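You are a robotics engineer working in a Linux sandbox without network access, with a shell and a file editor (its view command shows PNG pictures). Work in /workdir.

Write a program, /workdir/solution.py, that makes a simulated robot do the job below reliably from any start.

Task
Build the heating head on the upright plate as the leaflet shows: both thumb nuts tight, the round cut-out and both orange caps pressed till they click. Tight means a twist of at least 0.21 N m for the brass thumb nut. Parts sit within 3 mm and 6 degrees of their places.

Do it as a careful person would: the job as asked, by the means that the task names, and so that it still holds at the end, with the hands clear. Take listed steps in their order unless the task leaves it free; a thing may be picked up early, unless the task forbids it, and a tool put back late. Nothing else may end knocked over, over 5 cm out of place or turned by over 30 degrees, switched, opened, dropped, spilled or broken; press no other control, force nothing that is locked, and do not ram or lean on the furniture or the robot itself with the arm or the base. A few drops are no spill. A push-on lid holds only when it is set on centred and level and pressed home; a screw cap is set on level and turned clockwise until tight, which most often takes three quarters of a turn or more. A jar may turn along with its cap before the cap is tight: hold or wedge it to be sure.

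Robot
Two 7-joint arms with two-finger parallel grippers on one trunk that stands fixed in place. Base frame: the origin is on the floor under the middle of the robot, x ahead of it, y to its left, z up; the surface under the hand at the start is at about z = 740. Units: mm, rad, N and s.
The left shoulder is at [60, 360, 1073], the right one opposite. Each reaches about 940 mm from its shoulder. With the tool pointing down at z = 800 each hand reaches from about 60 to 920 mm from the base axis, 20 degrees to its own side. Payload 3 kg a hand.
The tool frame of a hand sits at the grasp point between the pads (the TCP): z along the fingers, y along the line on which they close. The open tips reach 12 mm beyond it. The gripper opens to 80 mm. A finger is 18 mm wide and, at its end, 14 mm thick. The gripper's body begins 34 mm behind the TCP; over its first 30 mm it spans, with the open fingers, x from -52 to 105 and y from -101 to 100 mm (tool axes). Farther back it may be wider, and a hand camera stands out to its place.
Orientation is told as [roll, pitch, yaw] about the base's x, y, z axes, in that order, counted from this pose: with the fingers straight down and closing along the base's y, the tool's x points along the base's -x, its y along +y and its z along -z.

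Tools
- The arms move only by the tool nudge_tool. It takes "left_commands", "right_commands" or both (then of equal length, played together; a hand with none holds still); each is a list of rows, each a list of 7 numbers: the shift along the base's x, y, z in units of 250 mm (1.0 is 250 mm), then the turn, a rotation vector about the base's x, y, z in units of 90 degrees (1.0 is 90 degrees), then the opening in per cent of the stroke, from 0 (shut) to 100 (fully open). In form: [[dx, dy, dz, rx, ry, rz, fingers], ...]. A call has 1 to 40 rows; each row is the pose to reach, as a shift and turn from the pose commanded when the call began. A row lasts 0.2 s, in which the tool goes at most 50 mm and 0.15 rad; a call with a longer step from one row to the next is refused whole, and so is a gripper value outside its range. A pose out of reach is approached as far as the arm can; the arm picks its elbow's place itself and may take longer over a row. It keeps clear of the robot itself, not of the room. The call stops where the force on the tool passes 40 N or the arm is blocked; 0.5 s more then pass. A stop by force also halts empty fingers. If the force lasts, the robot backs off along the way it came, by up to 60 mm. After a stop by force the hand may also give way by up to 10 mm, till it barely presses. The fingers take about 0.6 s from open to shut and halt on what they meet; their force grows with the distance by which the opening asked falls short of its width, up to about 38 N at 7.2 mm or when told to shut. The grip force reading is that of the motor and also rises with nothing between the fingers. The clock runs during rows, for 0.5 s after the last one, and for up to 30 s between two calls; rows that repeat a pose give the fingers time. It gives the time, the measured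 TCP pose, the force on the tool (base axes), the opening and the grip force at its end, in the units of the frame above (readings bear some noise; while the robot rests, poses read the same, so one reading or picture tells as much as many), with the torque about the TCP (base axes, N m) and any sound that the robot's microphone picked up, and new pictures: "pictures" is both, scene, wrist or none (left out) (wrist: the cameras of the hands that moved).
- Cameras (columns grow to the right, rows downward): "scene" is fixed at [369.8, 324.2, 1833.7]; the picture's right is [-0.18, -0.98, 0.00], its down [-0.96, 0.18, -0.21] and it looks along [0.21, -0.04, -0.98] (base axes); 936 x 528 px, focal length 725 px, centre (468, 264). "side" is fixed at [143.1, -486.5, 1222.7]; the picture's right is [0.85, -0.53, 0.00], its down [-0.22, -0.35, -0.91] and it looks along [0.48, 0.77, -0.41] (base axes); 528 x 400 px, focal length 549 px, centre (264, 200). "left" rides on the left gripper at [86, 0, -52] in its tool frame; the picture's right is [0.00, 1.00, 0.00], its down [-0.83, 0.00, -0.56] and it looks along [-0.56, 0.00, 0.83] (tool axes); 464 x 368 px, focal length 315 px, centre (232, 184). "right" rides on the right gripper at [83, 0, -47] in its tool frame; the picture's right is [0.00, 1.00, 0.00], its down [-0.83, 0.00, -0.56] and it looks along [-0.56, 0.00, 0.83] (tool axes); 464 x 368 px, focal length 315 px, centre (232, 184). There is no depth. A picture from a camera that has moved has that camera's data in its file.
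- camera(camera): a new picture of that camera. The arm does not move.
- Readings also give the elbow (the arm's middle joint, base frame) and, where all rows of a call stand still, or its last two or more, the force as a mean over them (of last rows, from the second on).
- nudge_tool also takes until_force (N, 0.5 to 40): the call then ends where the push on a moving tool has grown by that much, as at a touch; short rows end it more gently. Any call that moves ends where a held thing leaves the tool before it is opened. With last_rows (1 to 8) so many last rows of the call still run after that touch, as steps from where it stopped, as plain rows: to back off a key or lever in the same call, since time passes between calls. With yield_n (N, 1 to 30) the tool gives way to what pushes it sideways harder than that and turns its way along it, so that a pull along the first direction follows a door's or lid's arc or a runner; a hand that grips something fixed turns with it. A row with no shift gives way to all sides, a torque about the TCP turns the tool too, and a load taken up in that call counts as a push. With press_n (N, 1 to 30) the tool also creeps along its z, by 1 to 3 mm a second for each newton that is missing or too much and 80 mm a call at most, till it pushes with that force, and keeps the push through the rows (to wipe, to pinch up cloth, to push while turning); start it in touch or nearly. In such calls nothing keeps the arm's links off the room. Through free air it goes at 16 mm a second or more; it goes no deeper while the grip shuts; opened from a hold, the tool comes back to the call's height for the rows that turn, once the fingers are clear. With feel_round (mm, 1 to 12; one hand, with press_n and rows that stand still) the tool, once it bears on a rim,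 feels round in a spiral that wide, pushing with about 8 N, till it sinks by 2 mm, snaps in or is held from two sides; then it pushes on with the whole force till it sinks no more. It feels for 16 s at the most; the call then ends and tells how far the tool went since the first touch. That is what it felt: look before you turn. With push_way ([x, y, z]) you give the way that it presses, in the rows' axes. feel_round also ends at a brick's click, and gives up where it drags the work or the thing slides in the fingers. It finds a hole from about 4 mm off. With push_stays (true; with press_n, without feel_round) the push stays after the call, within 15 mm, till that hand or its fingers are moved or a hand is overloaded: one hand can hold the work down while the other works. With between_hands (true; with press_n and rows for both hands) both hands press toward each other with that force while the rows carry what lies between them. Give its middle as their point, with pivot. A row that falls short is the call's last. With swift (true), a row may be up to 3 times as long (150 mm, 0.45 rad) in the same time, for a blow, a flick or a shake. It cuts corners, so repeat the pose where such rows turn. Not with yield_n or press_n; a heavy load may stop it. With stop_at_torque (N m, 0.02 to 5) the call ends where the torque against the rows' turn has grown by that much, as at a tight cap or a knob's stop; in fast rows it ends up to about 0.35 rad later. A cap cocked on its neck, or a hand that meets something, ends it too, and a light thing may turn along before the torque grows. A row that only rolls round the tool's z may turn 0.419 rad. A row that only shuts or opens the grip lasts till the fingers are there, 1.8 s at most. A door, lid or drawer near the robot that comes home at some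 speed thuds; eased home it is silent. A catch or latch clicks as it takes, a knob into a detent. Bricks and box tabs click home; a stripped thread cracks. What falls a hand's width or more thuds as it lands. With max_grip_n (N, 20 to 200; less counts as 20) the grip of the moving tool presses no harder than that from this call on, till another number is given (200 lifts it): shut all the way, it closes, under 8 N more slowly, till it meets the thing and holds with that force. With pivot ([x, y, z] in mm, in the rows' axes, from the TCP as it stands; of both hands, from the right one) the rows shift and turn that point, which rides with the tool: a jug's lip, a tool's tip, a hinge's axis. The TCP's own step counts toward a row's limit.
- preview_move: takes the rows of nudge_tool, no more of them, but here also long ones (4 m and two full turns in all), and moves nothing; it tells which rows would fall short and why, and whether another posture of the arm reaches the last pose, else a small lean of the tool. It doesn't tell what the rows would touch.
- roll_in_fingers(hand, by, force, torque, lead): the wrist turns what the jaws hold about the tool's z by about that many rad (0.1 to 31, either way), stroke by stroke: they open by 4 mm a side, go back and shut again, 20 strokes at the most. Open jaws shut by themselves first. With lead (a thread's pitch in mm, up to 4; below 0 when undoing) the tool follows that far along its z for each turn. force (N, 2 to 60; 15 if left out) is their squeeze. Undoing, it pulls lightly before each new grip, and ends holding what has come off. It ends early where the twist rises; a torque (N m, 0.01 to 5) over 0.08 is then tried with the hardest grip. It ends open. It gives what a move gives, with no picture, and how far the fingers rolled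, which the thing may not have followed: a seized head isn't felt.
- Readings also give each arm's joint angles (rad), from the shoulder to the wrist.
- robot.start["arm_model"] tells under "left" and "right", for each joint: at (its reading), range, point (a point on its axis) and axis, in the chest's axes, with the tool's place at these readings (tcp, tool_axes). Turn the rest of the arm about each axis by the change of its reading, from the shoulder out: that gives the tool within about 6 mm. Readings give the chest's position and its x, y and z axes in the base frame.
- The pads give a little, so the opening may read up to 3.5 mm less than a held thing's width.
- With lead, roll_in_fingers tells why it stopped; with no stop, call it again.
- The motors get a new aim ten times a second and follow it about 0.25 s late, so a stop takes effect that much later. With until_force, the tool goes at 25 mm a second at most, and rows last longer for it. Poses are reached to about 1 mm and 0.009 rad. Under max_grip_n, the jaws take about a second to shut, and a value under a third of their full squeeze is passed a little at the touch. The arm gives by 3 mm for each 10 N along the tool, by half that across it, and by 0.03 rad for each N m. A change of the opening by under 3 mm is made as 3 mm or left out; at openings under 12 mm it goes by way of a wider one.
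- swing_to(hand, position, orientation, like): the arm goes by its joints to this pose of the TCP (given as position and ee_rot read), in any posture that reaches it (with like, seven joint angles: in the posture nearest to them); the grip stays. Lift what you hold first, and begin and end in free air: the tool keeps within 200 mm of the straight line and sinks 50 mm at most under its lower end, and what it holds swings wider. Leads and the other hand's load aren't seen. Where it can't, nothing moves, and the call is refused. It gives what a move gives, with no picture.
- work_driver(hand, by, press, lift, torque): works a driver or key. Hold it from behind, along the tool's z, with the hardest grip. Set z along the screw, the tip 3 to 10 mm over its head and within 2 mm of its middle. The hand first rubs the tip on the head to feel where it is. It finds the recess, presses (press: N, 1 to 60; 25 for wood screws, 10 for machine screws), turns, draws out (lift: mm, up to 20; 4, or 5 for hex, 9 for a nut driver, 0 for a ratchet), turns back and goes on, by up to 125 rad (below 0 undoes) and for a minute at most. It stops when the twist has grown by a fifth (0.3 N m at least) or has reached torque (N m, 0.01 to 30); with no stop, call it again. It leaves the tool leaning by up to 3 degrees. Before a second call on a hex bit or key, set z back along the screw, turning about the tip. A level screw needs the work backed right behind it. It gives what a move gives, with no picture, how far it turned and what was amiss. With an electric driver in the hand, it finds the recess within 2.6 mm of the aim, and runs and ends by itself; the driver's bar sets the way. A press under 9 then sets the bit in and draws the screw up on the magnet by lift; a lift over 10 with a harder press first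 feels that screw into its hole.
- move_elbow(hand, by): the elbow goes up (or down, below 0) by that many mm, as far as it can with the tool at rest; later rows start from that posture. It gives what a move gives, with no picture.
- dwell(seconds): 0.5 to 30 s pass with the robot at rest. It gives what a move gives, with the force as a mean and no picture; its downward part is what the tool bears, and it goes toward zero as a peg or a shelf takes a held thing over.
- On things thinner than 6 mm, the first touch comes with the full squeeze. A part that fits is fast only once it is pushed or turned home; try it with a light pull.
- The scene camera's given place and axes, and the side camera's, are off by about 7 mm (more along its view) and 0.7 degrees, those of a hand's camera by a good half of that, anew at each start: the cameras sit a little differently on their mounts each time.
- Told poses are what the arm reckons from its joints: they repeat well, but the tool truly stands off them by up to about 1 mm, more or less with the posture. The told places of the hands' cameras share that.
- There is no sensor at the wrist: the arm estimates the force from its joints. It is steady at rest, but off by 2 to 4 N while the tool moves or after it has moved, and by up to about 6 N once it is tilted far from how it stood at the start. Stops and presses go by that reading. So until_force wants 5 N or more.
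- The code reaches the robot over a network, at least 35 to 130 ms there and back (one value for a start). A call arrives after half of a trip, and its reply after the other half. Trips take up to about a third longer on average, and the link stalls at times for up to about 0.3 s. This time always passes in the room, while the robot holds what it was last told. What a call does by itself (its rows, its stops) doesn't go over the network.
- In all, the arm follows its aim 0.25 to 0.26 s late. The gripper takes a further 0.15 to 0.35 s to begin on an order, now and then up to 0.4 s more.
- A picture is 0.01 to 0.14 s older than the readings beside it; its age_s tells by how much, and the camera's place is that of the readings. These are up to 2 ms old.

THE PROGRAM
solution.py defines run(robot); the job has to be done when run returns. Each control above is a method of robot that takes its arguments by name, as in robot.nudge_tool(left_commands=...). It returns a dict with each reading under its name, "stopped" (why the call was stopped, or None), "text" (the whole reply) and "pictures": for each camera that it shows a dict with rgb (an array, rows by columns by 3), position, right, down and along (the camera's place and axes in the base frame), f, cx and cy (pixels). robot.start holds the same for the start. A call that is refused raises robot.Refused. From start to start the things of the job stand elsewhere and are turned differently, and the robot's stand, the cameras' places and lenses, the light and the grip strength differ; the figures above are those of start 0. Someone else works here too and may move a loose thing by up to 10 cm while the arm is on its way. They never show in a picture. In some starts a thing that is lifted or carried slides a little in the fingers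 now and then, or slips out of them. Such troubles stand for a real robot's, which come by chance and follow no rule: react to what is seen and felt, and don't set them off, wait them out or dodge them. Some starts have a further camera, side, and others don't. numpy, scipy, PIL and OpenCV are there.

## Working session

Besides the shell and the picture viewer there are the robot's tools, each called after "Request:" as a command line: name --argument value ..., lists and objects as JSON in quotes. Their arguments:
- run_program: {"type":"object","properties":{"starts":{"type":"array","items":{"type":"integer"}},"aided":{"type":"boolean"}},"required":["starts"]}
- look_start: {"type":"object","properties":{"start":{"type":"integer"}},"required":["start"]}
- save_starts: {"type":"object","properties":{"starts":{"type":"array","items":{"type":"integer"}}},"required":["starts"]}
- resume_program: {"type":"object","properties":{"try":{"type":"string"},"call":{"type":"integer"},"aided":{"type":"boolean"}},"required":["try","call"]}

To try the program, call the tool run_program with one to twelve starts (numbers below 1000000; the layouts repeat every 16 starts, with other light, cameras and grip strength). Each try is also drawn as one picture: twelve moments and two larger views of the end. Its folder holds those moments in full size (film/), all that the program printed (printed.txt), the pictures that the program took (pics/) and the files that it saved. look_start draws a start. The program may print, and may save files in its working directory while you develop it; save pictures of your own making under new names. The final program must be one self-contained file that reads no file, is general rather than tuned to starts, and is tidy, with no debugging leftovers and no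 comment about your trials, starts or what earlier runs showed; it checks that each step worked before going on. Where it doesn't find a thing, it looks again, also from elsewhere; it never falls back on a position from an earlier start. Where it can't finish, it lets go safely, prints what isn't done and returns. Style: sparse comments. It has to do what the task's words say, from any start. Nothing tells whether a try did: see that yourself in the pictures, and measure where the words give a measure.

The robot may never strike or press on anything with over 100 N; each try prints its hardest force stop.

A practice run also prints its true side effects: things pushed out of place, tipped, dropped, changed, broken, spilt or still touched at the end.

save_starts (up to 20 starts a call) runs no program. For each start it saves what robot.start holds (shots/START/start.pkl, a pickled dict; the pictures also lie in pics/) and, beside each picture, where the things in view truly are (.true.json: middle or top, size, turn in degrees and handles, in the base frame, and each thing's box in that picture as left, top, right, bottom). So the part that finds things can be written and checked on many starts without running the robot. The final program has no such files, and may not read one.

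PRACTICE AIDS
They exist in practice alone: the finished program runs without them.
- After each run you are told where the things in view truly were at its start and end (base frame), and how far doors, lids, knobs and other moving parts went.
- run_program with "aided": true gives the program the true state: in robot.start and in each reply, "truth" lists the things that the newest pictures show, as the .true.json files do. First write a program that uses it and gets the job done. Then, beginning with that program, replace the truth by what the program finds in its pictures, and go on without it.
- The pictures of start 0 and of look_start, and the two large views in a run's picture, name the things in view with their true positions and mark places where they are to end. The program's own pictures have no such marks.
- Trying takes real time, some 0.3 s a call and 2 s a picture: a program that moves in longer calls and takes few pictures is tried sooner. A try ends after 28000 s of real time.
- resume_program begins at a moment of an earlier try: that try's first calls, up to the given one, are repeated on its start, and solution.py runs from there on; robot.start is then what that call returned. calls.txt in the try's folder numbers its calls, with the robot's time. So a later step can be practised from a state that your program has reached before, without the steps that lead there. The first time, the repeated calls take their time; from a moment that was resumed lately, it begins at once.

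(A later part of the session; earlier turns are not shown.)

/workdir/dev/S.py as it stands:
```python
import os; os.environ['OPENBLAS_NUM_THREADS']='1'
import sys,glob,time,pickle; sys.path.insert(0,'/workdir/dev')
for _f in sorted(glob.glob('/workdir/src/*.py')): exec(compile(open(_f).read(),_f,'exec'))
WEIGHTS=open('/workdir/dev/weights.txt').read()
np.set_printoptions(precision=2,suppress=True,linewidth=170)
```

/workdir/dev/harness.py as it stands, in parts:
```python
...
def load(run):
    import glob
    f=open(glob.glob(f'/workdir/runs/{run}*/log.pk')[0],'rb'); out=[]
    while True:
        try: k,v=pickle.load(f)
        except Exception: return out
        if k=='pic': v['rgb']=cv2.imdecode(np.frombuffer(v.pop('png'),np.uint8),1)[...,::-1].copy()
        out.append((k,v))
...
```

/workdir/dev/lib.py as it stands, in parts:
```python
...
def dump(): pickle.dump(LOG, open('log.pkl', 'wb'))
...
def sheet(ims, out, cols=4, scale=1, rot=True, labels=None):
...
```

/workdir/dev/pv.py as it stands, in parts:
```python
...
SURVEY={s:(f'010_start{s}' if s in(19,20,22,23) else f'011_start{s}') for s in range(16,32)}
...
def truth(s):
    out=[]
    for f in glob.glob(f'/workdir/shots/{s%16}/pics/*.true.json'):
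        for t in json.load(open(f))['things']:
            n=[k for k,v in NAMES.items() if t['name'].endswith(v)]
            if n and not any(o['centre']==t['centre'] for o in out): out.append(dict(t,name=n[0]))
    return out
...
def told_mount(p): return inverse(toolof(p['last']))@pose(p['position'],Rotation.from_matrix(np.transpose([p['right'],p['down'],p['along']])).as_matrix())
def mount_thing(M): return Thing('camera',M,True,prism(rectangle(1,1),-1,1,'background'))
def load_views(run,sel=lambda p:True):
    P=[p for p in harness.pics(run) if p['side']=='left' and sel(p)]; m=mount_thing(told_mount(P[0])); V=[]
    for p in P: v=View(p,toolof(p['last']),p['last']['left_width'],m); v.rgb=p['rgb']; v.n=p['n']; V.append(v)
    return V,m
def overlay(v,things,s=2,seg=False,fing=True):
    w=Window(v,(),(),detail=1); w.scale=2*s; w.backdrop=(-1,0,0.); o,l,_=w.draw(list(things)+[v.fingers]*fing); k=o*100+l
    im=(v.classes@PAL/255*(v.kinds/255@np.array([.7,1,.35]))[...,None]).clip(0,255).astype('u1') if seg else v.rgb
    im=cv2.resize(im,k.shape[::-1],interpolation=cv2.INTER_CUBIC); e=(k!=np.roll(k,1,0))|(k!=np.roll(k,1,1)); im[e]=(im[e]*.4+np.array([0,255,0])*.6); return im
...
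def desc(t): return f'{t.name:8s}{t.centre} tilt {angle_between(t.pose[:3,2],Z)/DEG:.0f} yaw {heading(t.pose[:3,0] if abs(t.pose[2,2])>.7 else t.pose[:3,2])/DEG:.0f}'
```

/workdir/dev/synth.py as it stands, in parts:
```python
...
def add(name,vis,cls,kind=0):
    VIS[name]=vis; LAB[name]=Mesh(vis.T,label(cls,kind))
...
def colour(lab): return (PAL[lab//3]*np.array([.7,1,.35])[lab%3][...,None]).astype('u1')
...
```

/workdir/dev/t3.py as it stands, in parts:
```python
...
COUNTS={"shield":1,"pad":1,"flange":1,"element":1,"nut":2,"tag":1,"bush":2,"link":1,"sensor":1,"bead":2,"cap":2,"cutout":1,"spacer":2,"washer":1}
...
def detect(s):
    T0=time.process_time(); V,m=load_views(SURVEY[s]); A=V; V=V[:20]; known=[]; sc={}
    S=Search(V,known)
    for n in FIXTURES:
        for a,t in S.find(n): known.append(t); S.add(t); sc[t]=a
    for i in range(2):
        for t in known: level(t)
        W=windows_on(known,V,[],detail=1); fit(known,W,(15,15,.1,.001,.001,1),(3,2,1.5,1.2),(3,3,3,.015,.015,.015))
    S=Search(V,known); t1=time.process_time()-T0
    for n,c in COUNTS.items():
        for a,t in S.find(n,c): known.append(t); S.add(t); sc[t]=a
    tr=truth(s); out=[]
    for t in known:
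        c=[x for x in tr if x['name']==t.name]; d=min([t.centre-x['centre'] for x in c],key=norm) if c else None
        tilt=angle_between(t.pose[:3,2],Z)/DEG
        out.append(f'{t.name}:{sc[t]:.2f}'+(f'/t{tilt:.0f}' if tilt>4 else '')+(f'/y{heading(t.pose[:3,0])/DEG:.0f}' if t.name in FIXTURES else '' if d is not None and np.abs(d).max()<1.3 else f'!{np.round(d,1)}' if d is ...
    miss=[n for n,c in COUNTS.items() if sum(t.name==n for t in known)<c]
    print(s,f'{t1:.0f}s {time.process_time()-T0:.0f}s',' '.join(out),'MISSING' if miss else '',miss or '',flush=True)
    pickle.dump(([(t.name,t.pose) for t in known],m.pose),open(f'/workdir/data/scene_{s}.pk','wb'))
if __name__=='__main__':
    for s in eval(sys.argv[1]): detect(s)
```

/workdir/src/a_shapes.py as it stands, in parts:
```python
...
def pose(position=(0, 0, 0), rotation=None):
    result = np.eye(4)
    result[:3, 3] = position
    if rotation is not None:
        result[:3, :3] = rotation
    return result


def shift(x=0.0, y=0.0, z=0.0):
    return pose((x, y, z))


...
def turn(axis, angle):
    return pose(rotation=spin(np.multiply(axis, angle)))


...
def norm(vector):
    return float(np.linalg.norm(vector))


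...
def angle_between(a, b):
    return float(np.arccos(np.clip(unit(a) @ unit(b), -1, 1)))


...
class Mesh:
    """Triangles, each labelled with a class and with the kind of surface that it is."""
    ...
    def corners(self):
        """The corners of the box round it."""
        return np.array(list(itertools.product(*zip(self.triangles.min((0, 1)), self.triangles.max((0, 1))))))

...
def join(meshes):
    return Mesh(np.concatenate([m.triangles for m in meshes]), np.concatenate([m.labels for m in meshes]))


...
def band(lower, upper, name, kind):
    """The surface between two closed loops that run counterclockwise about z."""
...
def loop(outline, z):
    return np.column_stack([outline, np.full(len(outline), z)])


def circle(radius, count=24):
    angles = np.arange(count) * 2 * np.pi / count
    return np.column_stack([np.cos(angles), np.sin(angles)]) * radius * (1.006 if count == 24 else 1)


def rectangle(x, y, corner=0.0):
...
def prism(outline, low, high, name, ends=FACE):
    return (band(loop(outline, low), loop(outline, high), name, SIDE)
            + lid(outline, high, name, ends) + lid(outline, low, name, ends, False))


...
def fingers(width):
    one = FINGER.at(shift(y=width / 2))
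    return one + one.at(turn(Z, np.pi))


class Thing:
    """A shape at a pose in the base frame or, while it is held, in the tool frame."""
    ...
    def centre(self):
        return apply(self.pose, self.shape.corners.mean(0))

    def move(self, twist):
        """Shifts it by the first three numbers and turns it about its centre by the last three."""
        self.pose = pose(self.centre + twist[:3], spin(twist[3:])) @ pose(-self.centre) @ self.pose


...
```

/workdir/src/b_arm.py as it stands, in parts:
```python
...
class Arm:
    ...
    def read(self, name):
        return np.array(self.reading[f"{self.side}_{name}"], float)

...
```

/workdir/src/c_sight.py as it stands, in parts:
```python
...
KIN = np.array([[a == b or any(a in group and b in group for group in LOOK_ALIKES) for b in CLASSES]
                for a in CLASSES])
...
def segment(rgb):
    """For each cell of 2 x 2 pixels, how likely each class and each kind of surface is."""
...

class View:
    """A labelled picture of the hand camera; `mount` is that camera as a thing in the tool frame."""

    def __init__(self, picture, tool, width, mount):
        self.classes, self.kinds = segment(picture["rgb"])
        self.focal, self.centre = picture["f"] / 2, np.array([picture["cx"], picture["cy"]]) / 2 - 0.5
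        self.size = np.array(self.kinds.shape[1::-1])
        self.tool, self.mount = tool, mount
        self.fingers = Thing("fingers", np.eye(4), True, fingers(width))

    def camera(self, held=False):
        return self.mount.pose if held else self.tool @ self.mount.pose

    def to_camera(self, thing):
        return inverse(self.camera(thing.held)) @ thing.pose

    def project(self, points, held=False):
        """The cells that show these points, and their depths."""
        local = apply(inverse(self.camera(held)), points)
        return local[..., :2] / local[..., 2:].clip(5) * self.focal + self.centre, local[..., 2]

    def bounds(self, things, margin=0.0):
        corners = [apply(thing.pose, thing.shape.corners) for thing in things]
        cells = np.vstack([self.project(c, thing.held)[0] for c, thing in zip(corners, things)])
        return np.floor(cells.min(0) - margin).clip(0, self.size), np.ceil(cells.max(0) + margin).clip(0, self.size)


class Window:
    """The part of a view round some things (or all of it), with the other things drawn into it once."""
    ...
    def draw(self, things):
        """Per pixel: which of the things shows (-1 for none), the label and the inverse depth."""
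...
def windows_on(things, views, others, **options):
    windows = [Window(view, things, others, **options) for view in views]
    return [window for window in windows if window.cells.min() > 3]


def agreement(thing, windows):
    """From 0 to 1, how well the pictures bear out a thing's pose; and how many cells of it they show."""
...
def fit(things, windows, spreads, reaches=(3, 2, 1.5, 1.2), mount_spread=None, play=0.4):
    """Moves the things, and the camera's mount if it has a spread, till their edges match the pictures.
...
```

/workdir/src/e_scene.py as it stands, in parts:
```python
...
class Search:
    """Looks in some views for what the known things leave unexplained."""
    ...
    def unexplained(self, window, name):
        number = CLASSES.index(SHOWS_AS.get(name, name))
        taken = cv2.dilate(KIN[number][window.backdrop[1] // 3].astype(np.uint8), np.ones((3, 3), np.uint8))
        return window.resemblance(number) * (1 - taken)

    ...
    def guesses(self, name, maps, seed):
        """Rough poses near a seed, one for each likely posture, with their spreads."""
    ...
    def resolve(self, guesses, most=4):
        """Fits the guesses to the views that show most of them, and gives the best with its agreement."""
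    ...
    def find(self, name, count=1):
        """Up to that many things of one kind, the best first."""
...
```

View /workdir/v/a.png

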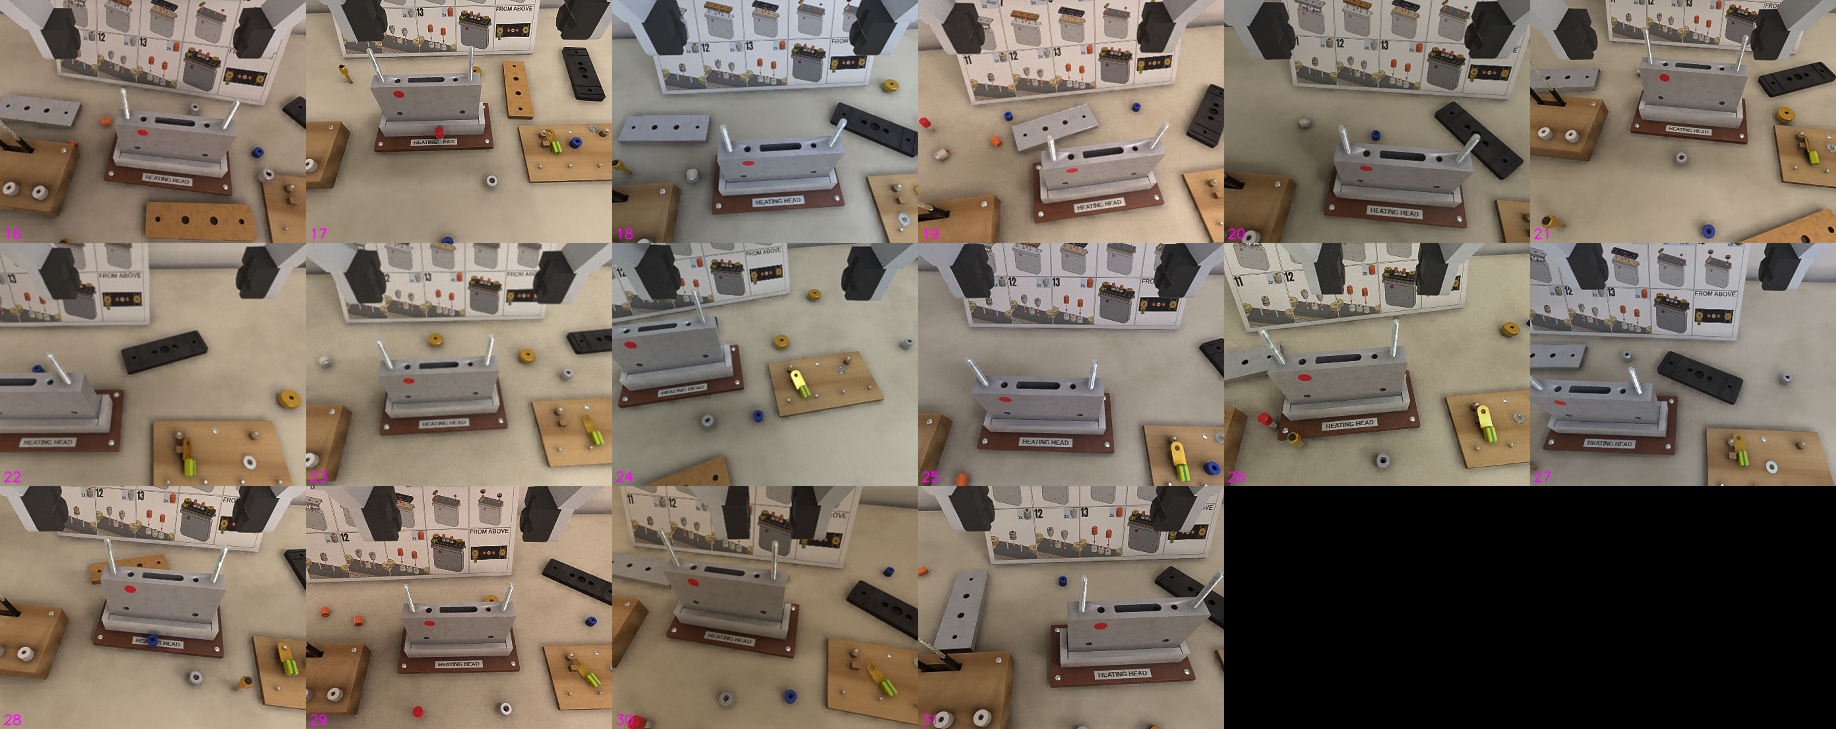

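```bash
cd /workdir && python3 - <<'E'
s=open('/workdir/src/c_sight.py').read()
s=s.replace('''class View:
    """A labelled picture of the hand camera; `mount` is that camera as a thing in the tool frame."""

    def __init__(self, picture, tool, width, mount):
        self.classes, self.kinds = segment(picture["rgb"])
''','''class Camera(Thing):
    """The hand camera in the tool frame, with the gains that give the table its usual colour."""

    def __init__(self, frame, pictures):
        super().__init__("camera", frame, True, prism(rectangle(1, 1), -1, 1, "background"))
        self.gains = (160, 148, 127) / np.median([p["rgb"][::4, ::4] for p in pictures], (0, 1, 2)).clip(20)


class View:
    """A labelled picture of the hand camera."""

    def __init__(self, picture, tool, width, mount):
        self.classes, self.kinds = segment((picture["rgb"] * mount.gains).clip(0, 255))
''')
open('/workdir/src/c_sight.py','w').write(s)
s=open('/workdir/dev/pv.py').read()
s=s.replace("m=mount_thing(told_mount(P[0]))","m=Camera(told_mount(P[0]),P[:20])")
open('/workdir/dev/pv.py','w').write(s)
E
cat > dev/lab_survey.py <<'E'
from pv import *
from t3 import COUNTS,level
import S as SS
if 'boot' in sys.argv:
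    KIN[CLASSES.index('shield'),CLASSES.index('clutter')]=True; KIN[CLASSES.index('tube'),CLASSES.index('clutter')]=True; KIN[CLASSES.index('plate'),CLASSES.index('leaflet')]=False
TIGHT=(15,15,.1,.001,.001,1)
def rest(t):
    a=angle_between(t.pose[:3,2],Z)/DEG
    return STANDING if a<3 else LYING if abs(a-90)<7 and t.name in('cap','cutout') else FREE
def label(s):
    V,m=load_views(SURVEY[s]); A=V; V=V[:20]; tr=truth(s); e=np.array([t for t in tr if t['name']=='element'][0]['centre'])
    rack=shift(e[0]-30,e[1],740); K=[Thing('rack',rack),Thing('stand',rack@shift(53,-225)),Thing('board',rack@shift(0,-450))]
    for i in range(2):
        fit(K,windows_on(K,V,[],detail=1),[(.3,.3,.1,.001,.001,.001)]*3,(5,4,3,2,1.5),(3,3,3,.015,.015,.015))
    S=Search(V,K); lf=[]
    for dy in(-100,-50,0,50,100):
        t=Thing('leaflet',rack@shift(53+148,-225+dy)); W=windows_on([t],V,K,detail=1); fit([t],W,(30,30,.1,.001,.001,.2),(12,8,6,4,3,2)); lf.append((agreement(t,W)[0],dy,t))
    K.append(max(lf)[2]); sc={K[-1]:max(lf)[0]}
    for n,c in COUNTS.items():
        S=Search(V,K); mine=[t for t in tr if t['name']==n]
        for x in mine:
            cx=np.array(x['centre']); up=x['tilt']<3 and n not in('cap','cutout')
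            if up:
                G=[]
                for a in ((90,-90) if n=='tag' else (90,)):
                    t=Thing(n,turn(Z,(x['yaw']+a)*DEG)); t.move([*(cx-t.centre),0,0,0]); z=x['foot_top_z'][0]; t.pose[2,3]=z; G.append((t,(1,1,.2,.003,.003,.02)))
                W=windows_on([G[0][0]],V,K,detail=2)
                for t,sp in G: fit([t],W,sp,(2,1.5,1.2))
                a,t=max([(agreement(t,W)[0],t) for t,_ in G],key=lambda r:r[0])
            else:
                maps=[S.unexplained(w,n) for w in S.windows]; G=S.guesses(n,maps,cx)
                if not G: print('no guess',n); continue
                a,t=S.resolve(G,8)
                if norm(t.centre-cx)>2.5 or abs(angle_between(t.pose[:3,2],Z)/DEG-x['tilt'])>8: print('  off',s,desc(t),x['centre'],x['tilt'])
            K.append(t); S.add(t); sc[t]=a
        if len(mine)<c:
            r=[(a,t) for a,t in S.find(n,c-len(mine)+2) if t.centre[1]>-180][:c-len(mine)]
            for a,t in r: K.append(t); sc[t]=a
            if len(r)<c-len(mine): print('  MISSING',s,n)
    W=windows_on(K,V,[],detail=2); fit(K,W,[TIGHT if t.name in FIXTURES else (.7,.7,.1,.003,.003,.05) if rest(t)==STANDING else (2,2,.5,.05,.05,.1) for t in K],(2,1.5,1.2),(3,3,3,.015,.015,.015))
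    print(s,m.pose[:3,3],' '.join(f'{t.name}:{sc.get(t,0):.2f}'+(f'/t{angle_between(t.pose[:3,2],Z)/DEG:.0f}' if t.pose[2,2]<.995 else '')+(f'{np.round(t.centre).astype(int)}' if not any(norm(t.centre-x["centre"])<2 for x in tr) else '') for t in K[3:]),flush=True)
    pickle.dump(([(t.name,t.pose) for t in K],m.pose),open(f'/workdir/data/scene_{s}.pk','wb'))
if __name__=='__main__':
    for s in eval(sys.argv[1]): label(s)
E
cd dev; ls ../data/syn_12* | wc -l; time python3 lab_survey.py "range(16,32)" boot
```

```text
45
16 [ 89.68   2.21 -56.12] leaflet:0.58[875 321 873] shield:0.40 pad:0.72 flange:0.76 element:0.17 nut:0.56 nut:0.79[434 221 747] tag:0.44 bush:0.55 bush:0.51 link:0.52 sensor:0.24 bead:0.68 bead:0.57 cap:0.70/t87 cap:0.55/t89[661 461 747] cutout:0.44/t94[569 675 748] spacer:0.57 spacer:0.41 washer:0.41
17 [ 87.71   5.78 -44.07] leaflet:0.51[963 349 873] shield:0.29 pad:0.75 flange:0.72 element:0.20 nut:0.74 nut:0.78[480 101 747] tag:0.45 bush:0.52 bush:0.63 link:0.36 sensor:0.41 bead:0.60 bead:0.66 cap:0.64/t92 cap:0.67/t89[511 657 747] cutout:0.40/t90[753 633 748] spacer:0.57 spacer:0.65 washer:0.35
  MISSING 18 nut
18 [ 85.62   2.37 -50.68] leaflet:0.64[863 250 872] shield:0.27 pad:0.74 flange:0.78 element:0.23 nut:0.74 tag:0.45 bush:0.48 bush:0.51 link:0.48 sensor:0.26 bead:0.63 bead:0.66 cap:0.69/t88 cap:0.64/t89[476 608 747] cutout:0.50/t90[618 380 748] spacer:0.46 spacer:0.57 washer:0.53
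19 [ 92.2   -4.09 -53.88] leaflet:0.60[865 249 873] shield:0.50 pad:0.81 flange:0.71 element:0.21 nut:0.59 nut:0.58[390   7 747] tag:0.46 bush:0.51 bush:0.48 link:0.51 sensor:0.26 bead:0.61 bead:0.63 cap:0.67/t89 cap:0.70/t90[700 406 747] cutout:0.52/t98[687 494 748] spacer:0.53 spacer:0.57 washer:0.44
  MISSING 20 nut
20 [ 81.11   1.73 -49.01] leaflet:0.60[864 300 873] shield:0.34 pad:0.71 flange:0.70 element:0.24 nut:0.78 tag:0.51 bush:0.45 bush:0.54 link:0.51 sensor:0.31 bead:0.52 bead:0.64 cap:0.69/t90 cap:0.60/t87[592 632 747] cutout:0.49/t95[703 462 748] spacer:0.58 spacer:0.48 washer:0.55
no guess tag
21 [ 88.46  -4.45 -56.05] leaflet:0.52[969 296 873] shield:0.38 pad:0.78 flange:0.77[820 100 746] element:0.19 nut:0.67 nut:0.78[723 139 747] bush:0.56 bush:0.61 link:0.40 sensor:0.35 bead:0.60 bead:0.67 cap:0.65/t91 cap:0.65/t93[801 333 746] cutout:0.42/t90[271 561 748] spacer:0.60 spacer:0.50 washer:0.53
no guess tag
22 [ 89.14   2.04 -53.93] leaflet:0.60[865 526 873] shield:0.40 pad:0.66 flange:0.79 element:0.19 nut:0.65 nut:0.79[507  36 747] bush:0.52 bush:0.48 link:0.46 sensor:0.22 bead:0.65 bead:0.58 cap:0.66/t88 cap:0.61/t91[442 629 747] cutout:0.41/t91[707 802 748] spacer:0.46 spacer:0.58 washer:0.56
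no guess washer
23 [ 85.89   1.09 -53.5 ] leaflet:0.56[917 338 873] shield:0.31 pad:0.77 flange:0.68 element:0.16 nut:0.70 nut:0.78[740 195 747] tag:0.50 bush:0.54 bush:0.58 link:0.39 sensor:0.16 bead:0.60 bead:0.64 cap:0.54/t89 cap:0.70/t90[516 354 747] cutout:0.44/t98[746 562 747] spacer:0.46 spacer:0.57
  off 24 tag     [646.84 217.17 757.87] tilt 50 yaw -85 [646.0, 217.0, 760.0] 18
24 [ 85.71  -1.16 -51.41] leaflet:0.57[937 389 873] shield:0.26 pad:0.72 flange:0.62 element:0.17 nut:0.64 nut:0.81[742 226 747] tag:0.43/t49 bush:0.56 bush:0.57 link:0.48 sensor:0.26 bead:0.62 bead:0.63 cap:0.64/t89 cap:0.70/t90[770 749 747] cutout:0.48/t98[837 681 748] spacer:0.58 spacer:0.57 washer:0.55
  off 25 tag     [552.91 172.84 759.01] tilt 43 yaw 4 [550.0, 174.0, 761.0] 21
25 [ 86.69   1.86 -51.68] leaflet:0.63[868 317 873] shield:0.31 pad:0.80 flange:0.75 element:0.22 nut:0.75 nut:0.69[304 159 747] tag:0.39/t39[553 173 759] bush:0.41 bush:0.43 link:0.49 sensor:0.16 bead:0.59 bead:0.60 cap:0.61/t90 cap:0.67/t86[521 454 747] cutout:0.44/t101[579 810 748] spacer:0.58 spacer:0.29[650 318 759] washer:0.47
26 [ 89.86   1.31 -52.11] leaflet:0.60[849 329 873] shield:0.40 pad:0.73 flange:0.69 element:0.26 nut:0.73 nut:0.56[418 -60 747] tag:0.42/t25 bush:0.41 bush:0.48 link:0.42 sensor:0.23 bead:0.61 bead:0.60 cap:0.58/t91 cap:0.68/t90[480 395 747] cutout:0.44/t100[478 688 748] spacer:0.54 spacer:0.53 washer:0.56
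27 [ 92.53   0.37 -52.04] leaflet:0.63[851 403 873] shield:0.28[721 559 746] pad:0.81 flange:0.73 element:0.22 nut:0.70 nut:0.82[632 -31 747] tag:0.45 bush:0.42 bush:0.48 link:0.35 sensor:0.19 bead:0.62[387 236 747] bead:0.67 cap:0.61/t89 cap:0.68/t88[479 519 747] cutout:0.46/t98[721 679 748] spacer:0.50 spacer:0.51 washer:0.57[547 169 749]
28 [ 88.16  -1.6  -48.31] leaflet:0.55[918 321 873] shield:0.31 pad:0.77 flange:0.69 element:0.22 nut:0.61 nut:0.81[474 105 747] tag:0.50 bush:0.42 bush:0.42 link:0.30 sensor:0.26 bead:0.62 bead:0.65 cap:0.66/t90 cap:0.68/t89[369 378 747] cutout:0.46/t96[700 669 748] spacer:0.59 spacer:0.24 washer:0.55
29 [ 84.47   0.51 -50.65] leaflet:0.53[879 396 873] shield:0.51 pad:0.78 flange:0.76 element:0.16 nut:0.73 nut:0.79[730 -89 747] tag:0.41 bush:0.40 bush:0.50 link:0.49 sensor:0.26 bead:0.61 bead:0.64 cap:0.65/t92 cap:0.70/t90[727 545 747] cutout:0.37/t94[564 644 748] spacer:0.66 spacer:0.47 washer:0.46
30 [ 83.83   1.84 -48.97] leaflet:0.54[867 396 873] shield:0.67 pad:0.76 flange:0.76 element:0.12 nut:0.79 nut:0.81[ 465 -100  747] tag:0.48 bush:0.43 bush:0.48 link:0.48 sensor:0.09 bead:0.57 bead:0.60 cap:0.66/t92 cap:0.66/t90[657 678 747] cutout:0.46/t96[753 289 746] spacer:0.59 spacer:0.65 washer:0.44
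31 [ 87.87   0.7  -46.22] leaflet:0.58[864 248 873] shield:0.35 pad:0.80 flange:0.76 element:0.21 nut:0.44 nut:0.72[ 550 -141  747] tag:0.44 bush:0.47 bush:0.59 link:0.48 sensor:0.39 bead:0.66 bead:0.55 cap:0.65/t89 cap:0.71/t92[777 580 747] cutout:0.43/t92[405 559 747] spacer:0.53 spacer:0.58 washer:0.42
real	2m12.556s
user	2m11.931s
sys	0m0.536s
```

```bash
cd /workdir/dev && cat >> pv.py <<'E'
def load_scene(s):
    V,m=load_views(SURVEY[s]); K,m.pose=pickle.load(open(f'/workdir/data/scene_{s}.pk','rb')); return V,[Thing(n,p) for n,p in K]
def best_views(t,V,K,n=2):
    W=windows_on([t],V,K,detail=1); W.sort(key=lambda w:-agreement(t,[w])[1]); return [w.view for w in W[:n]]
E
python3 - <<'E'
from pv import *
V,K=load_scene(21)
sheet([overlay(V[i],K,2) for i in (6,10,5,15)],'../v/a.png',cols=2)
E
```

```text
(no output)
```

View /workdir/v/a.png

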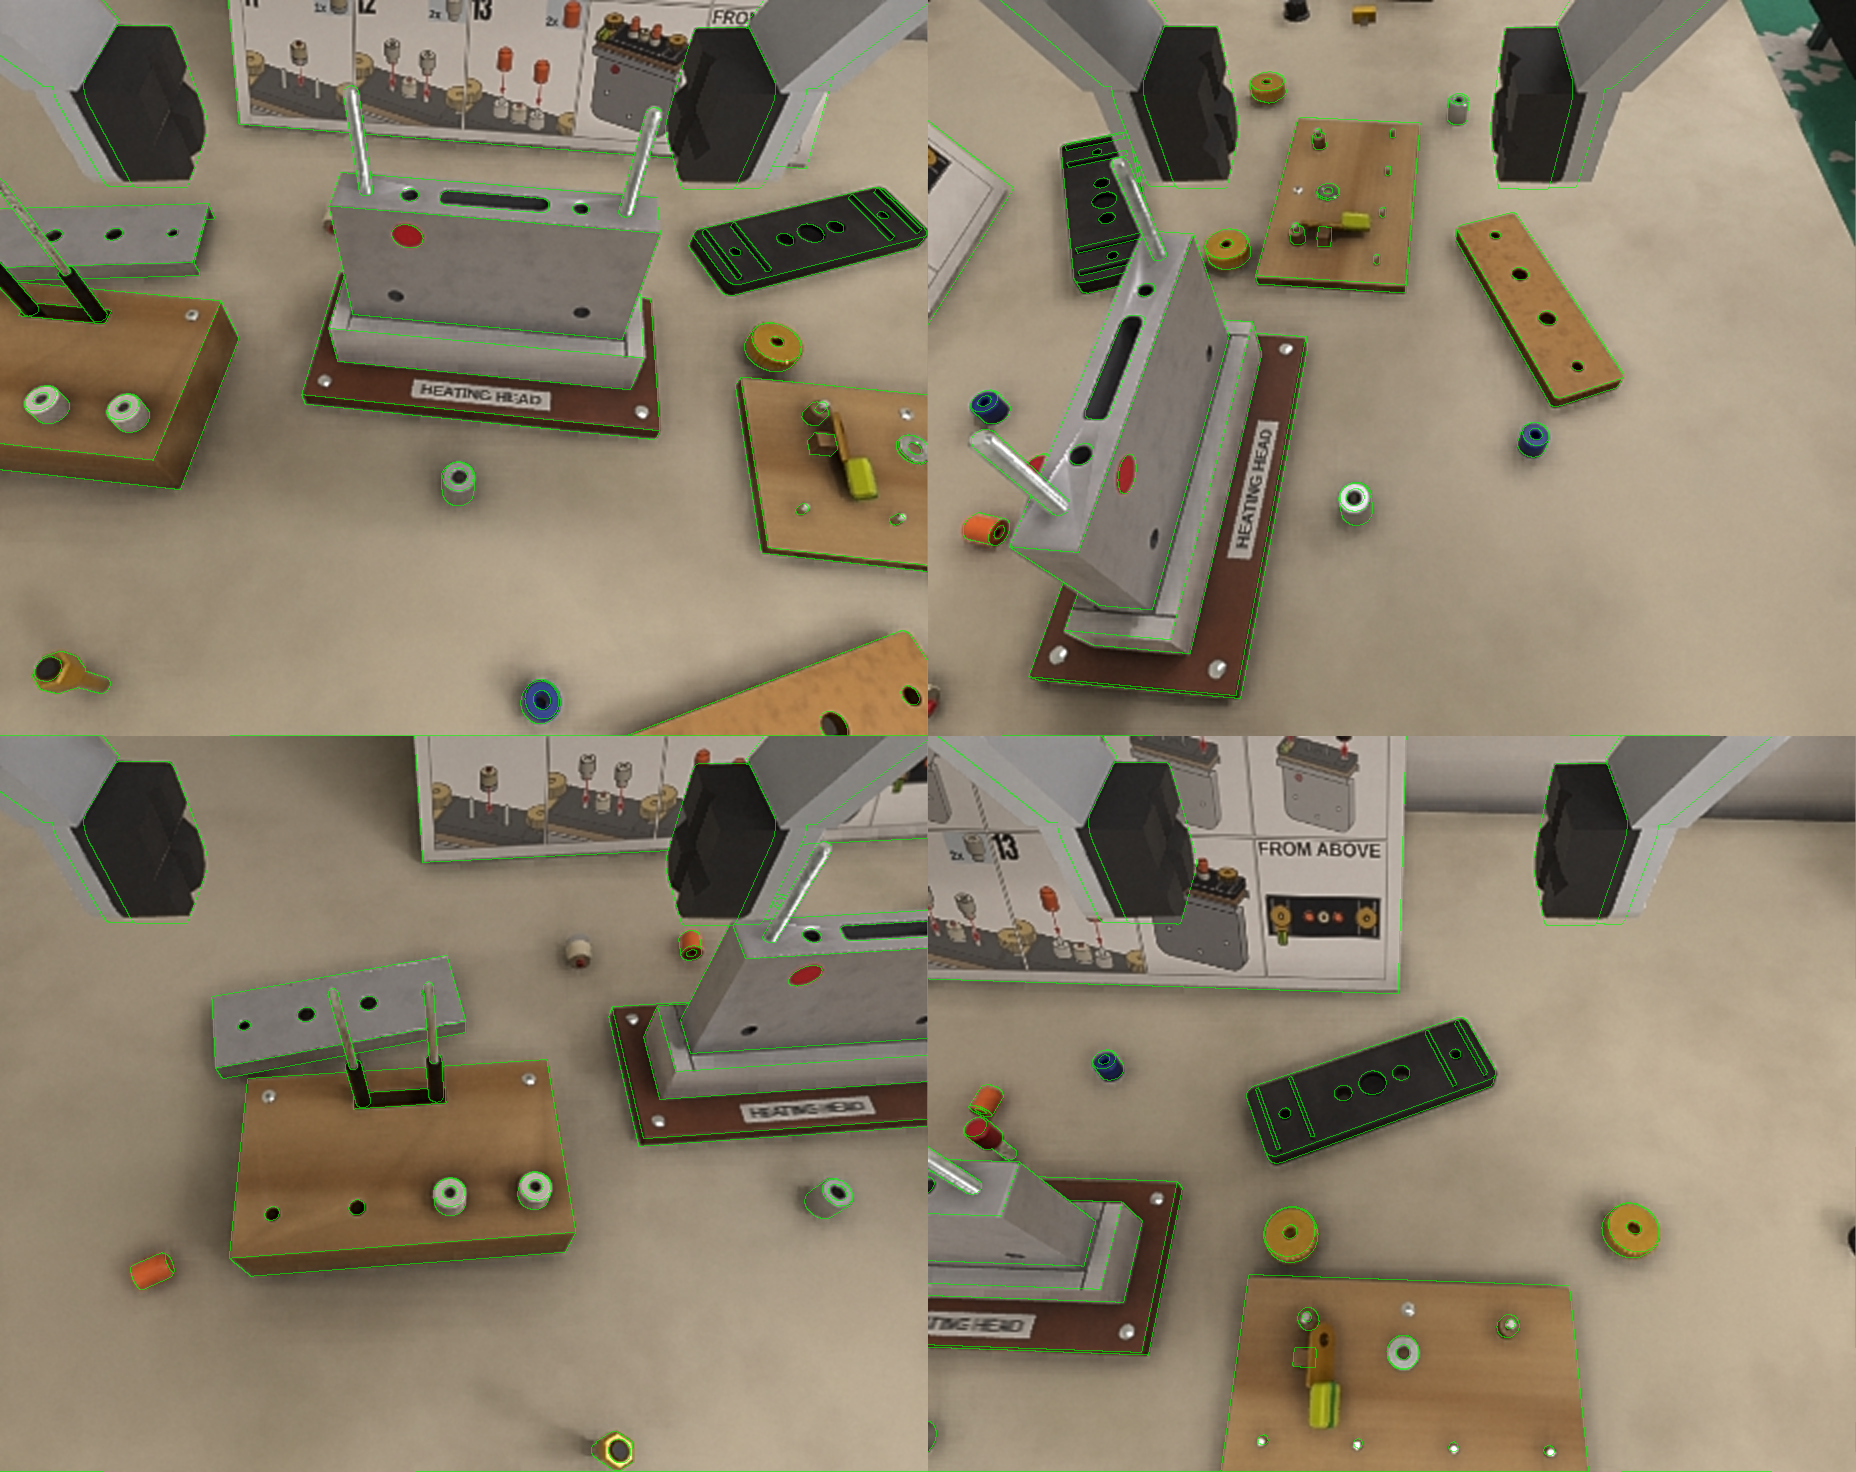

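```bash
cd /workdir/dev && python3 - <<'E'
from pv import *
ims=[]
for s in (17,28):
    V,K=load_scene(s)
    for i in (20,22,24):
        v=V[i]; c=v.project(np.array([0,v.fingers.shape.corners[:,1].max()-19,0.]),True)[0]*2; x0=int(c[0])-55; 
        x0=max(0,min(x0,464-110)); im=(255*(v.rgb[255:368,x0:x0+110]/255)**.5).astype('u1'); im=cv2.resize(im,None,fx=5.5,fy=5.5,interpolation=cv2.INTER_CUBIC)
        w=v.fingers.shape.corners[:,1].max()-25.5
        for p in [(9,0,-6),(9,0,12),(9,9,-6),(9,9,12),(-9,9,-6),(-9,0,-6),(9,14,-6),(9,14,12),(-9,0,12)]:
            q=(v.project(np.array(p)+(0,w,0),True)[0]*2+.5-(x0,255)+.5)*5.5-.5; cv2.circle(im,tuple(np.round(q).astype(int)),2,(0,255,0),-1)
        ims.append(im)
sheet(ims,'../v/a.png',cols=3)
E
```

```text
(no output)
```

View /workdir/v/a.png

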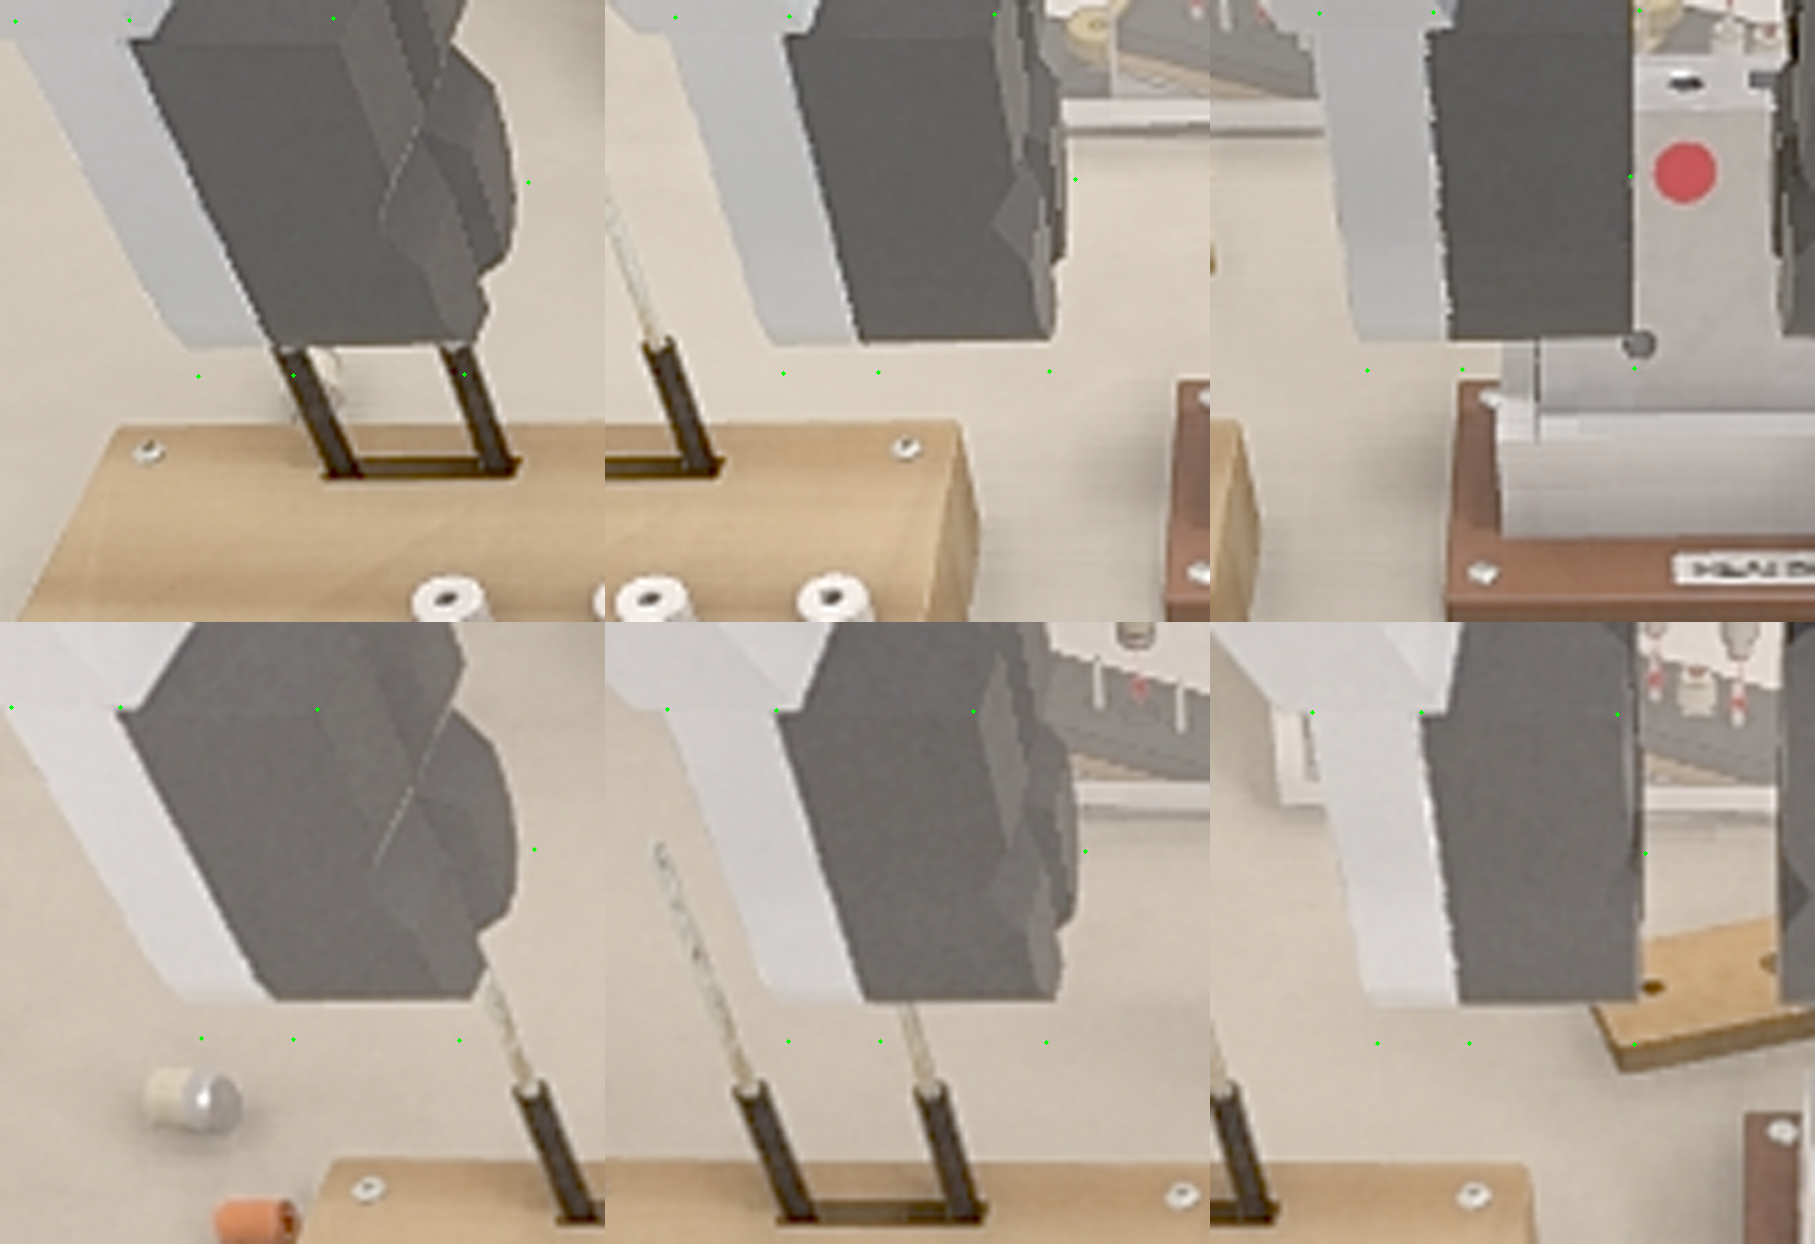

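```bash
cd /workdir/dev && cat > t4.py <<'E'
from pv import *
from scipy.optimize import minimize
def mk(p):
    a,z0,z1,t,y0,y1,cx,cz,k=p; across=turn(X,-90*DEG); mid=(0,-(z0+z1)/2); h=(z1-z0)/2
    O=rectangle(a,h)+mid; I=rectangle(a-cx,h-cz)+mid
    pad=(prism(O,y1,t,'rubber',SIDE)+band(loop(I,y0),loop(O,y1),'rubber',SIDE)+lid(I,y0,'rubber',SIDE,False)).at(across)
    tip=prism(O,t,14,'background',SIDE).at(across)
    body=band(loop(rectangle(10.5,5)+(0,k+14.5),-26),loop(rectangle(a,(15.5-k)/2)+(0,(15.5+k)/2),z0),'background',SIDE)
    one=pad+tip+body; return one
if __name__=='__main__':
    D=[]
    for s in range(16,32):
        V,K=load_scene(s)
        for v in V[20:24]:
            w=v.fingers.shape.corners[:,1].max()-25.5; v.fingers=Thing('f',np.eye(4),True,Mesh(np.zeros((1,3,3)),0))
            W=Window(v,(),(),detail=1); W.low=np.array([10,125.]); W.cells=np.array([212,59]); W.region=np.s_[125:,10:222]; W.scale=2; W.backdrop=(-1,0,0.); D.append((W,w,v.classes[W.region][...,1]/255))
    def cost(p):
        one=mk(p); e=0
        for W,w,seen in D:
            m=one.at(shift(y=w)); o,l,_=W.draw([Thing('f',np.eye(4),True,m+m.at(turn(Z,np.pi)))]); d=cv2.resize(np.float32(l//3==1),W.cells,interpolation=cv2.INTER_AREA); e+=((d-seen)**2).sum()
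        return e/len(D)
    p=np.array([9,-5.5,10,9,0,1.5,1,1,7.6]); c=cost(p); print(c)
    for st in(.6,.3,.15):
        for it in range(2):
            for i in range(len(p)):
                for sg in(1,-1):
                    while True:
                        q=p.copy(); q[i]+=sg*st; d=cost(q)
                        if d<c-.02: p,c=q,d
                        else: break
        print(p,c,flush=True)
    one=mk(p); ims=[]
    for W,w,seen in D[4:8]+D[48:52]:
        m=one.at(shift(y=w)); ims.append(overlay(W.view,[Thing('f',np.eye(4),True,m+m.at(turn(Z,np.pi)))],2)[500:])
    sheet(ims,'../v/a.png',cols=2)
E
time python3 t4.py
```

```text
155.69382285358998
[ 8.4 -5.5 10.6  9.6  0.6  9.9  0.4  0.4  8.2] 98.72287463055079
[ 8.4 -5.8 10.6  9.6  0.3  9.6  1.3 -0.2  8.2] 86.45755600309977
[ 8.4  -5.65 10.3   9.6   0.3   9.6   1.45 -0.5   8.2 ] 83.92531412197229
real	0m25.915s
user	0m24.462s
sys	0m1.428s
```

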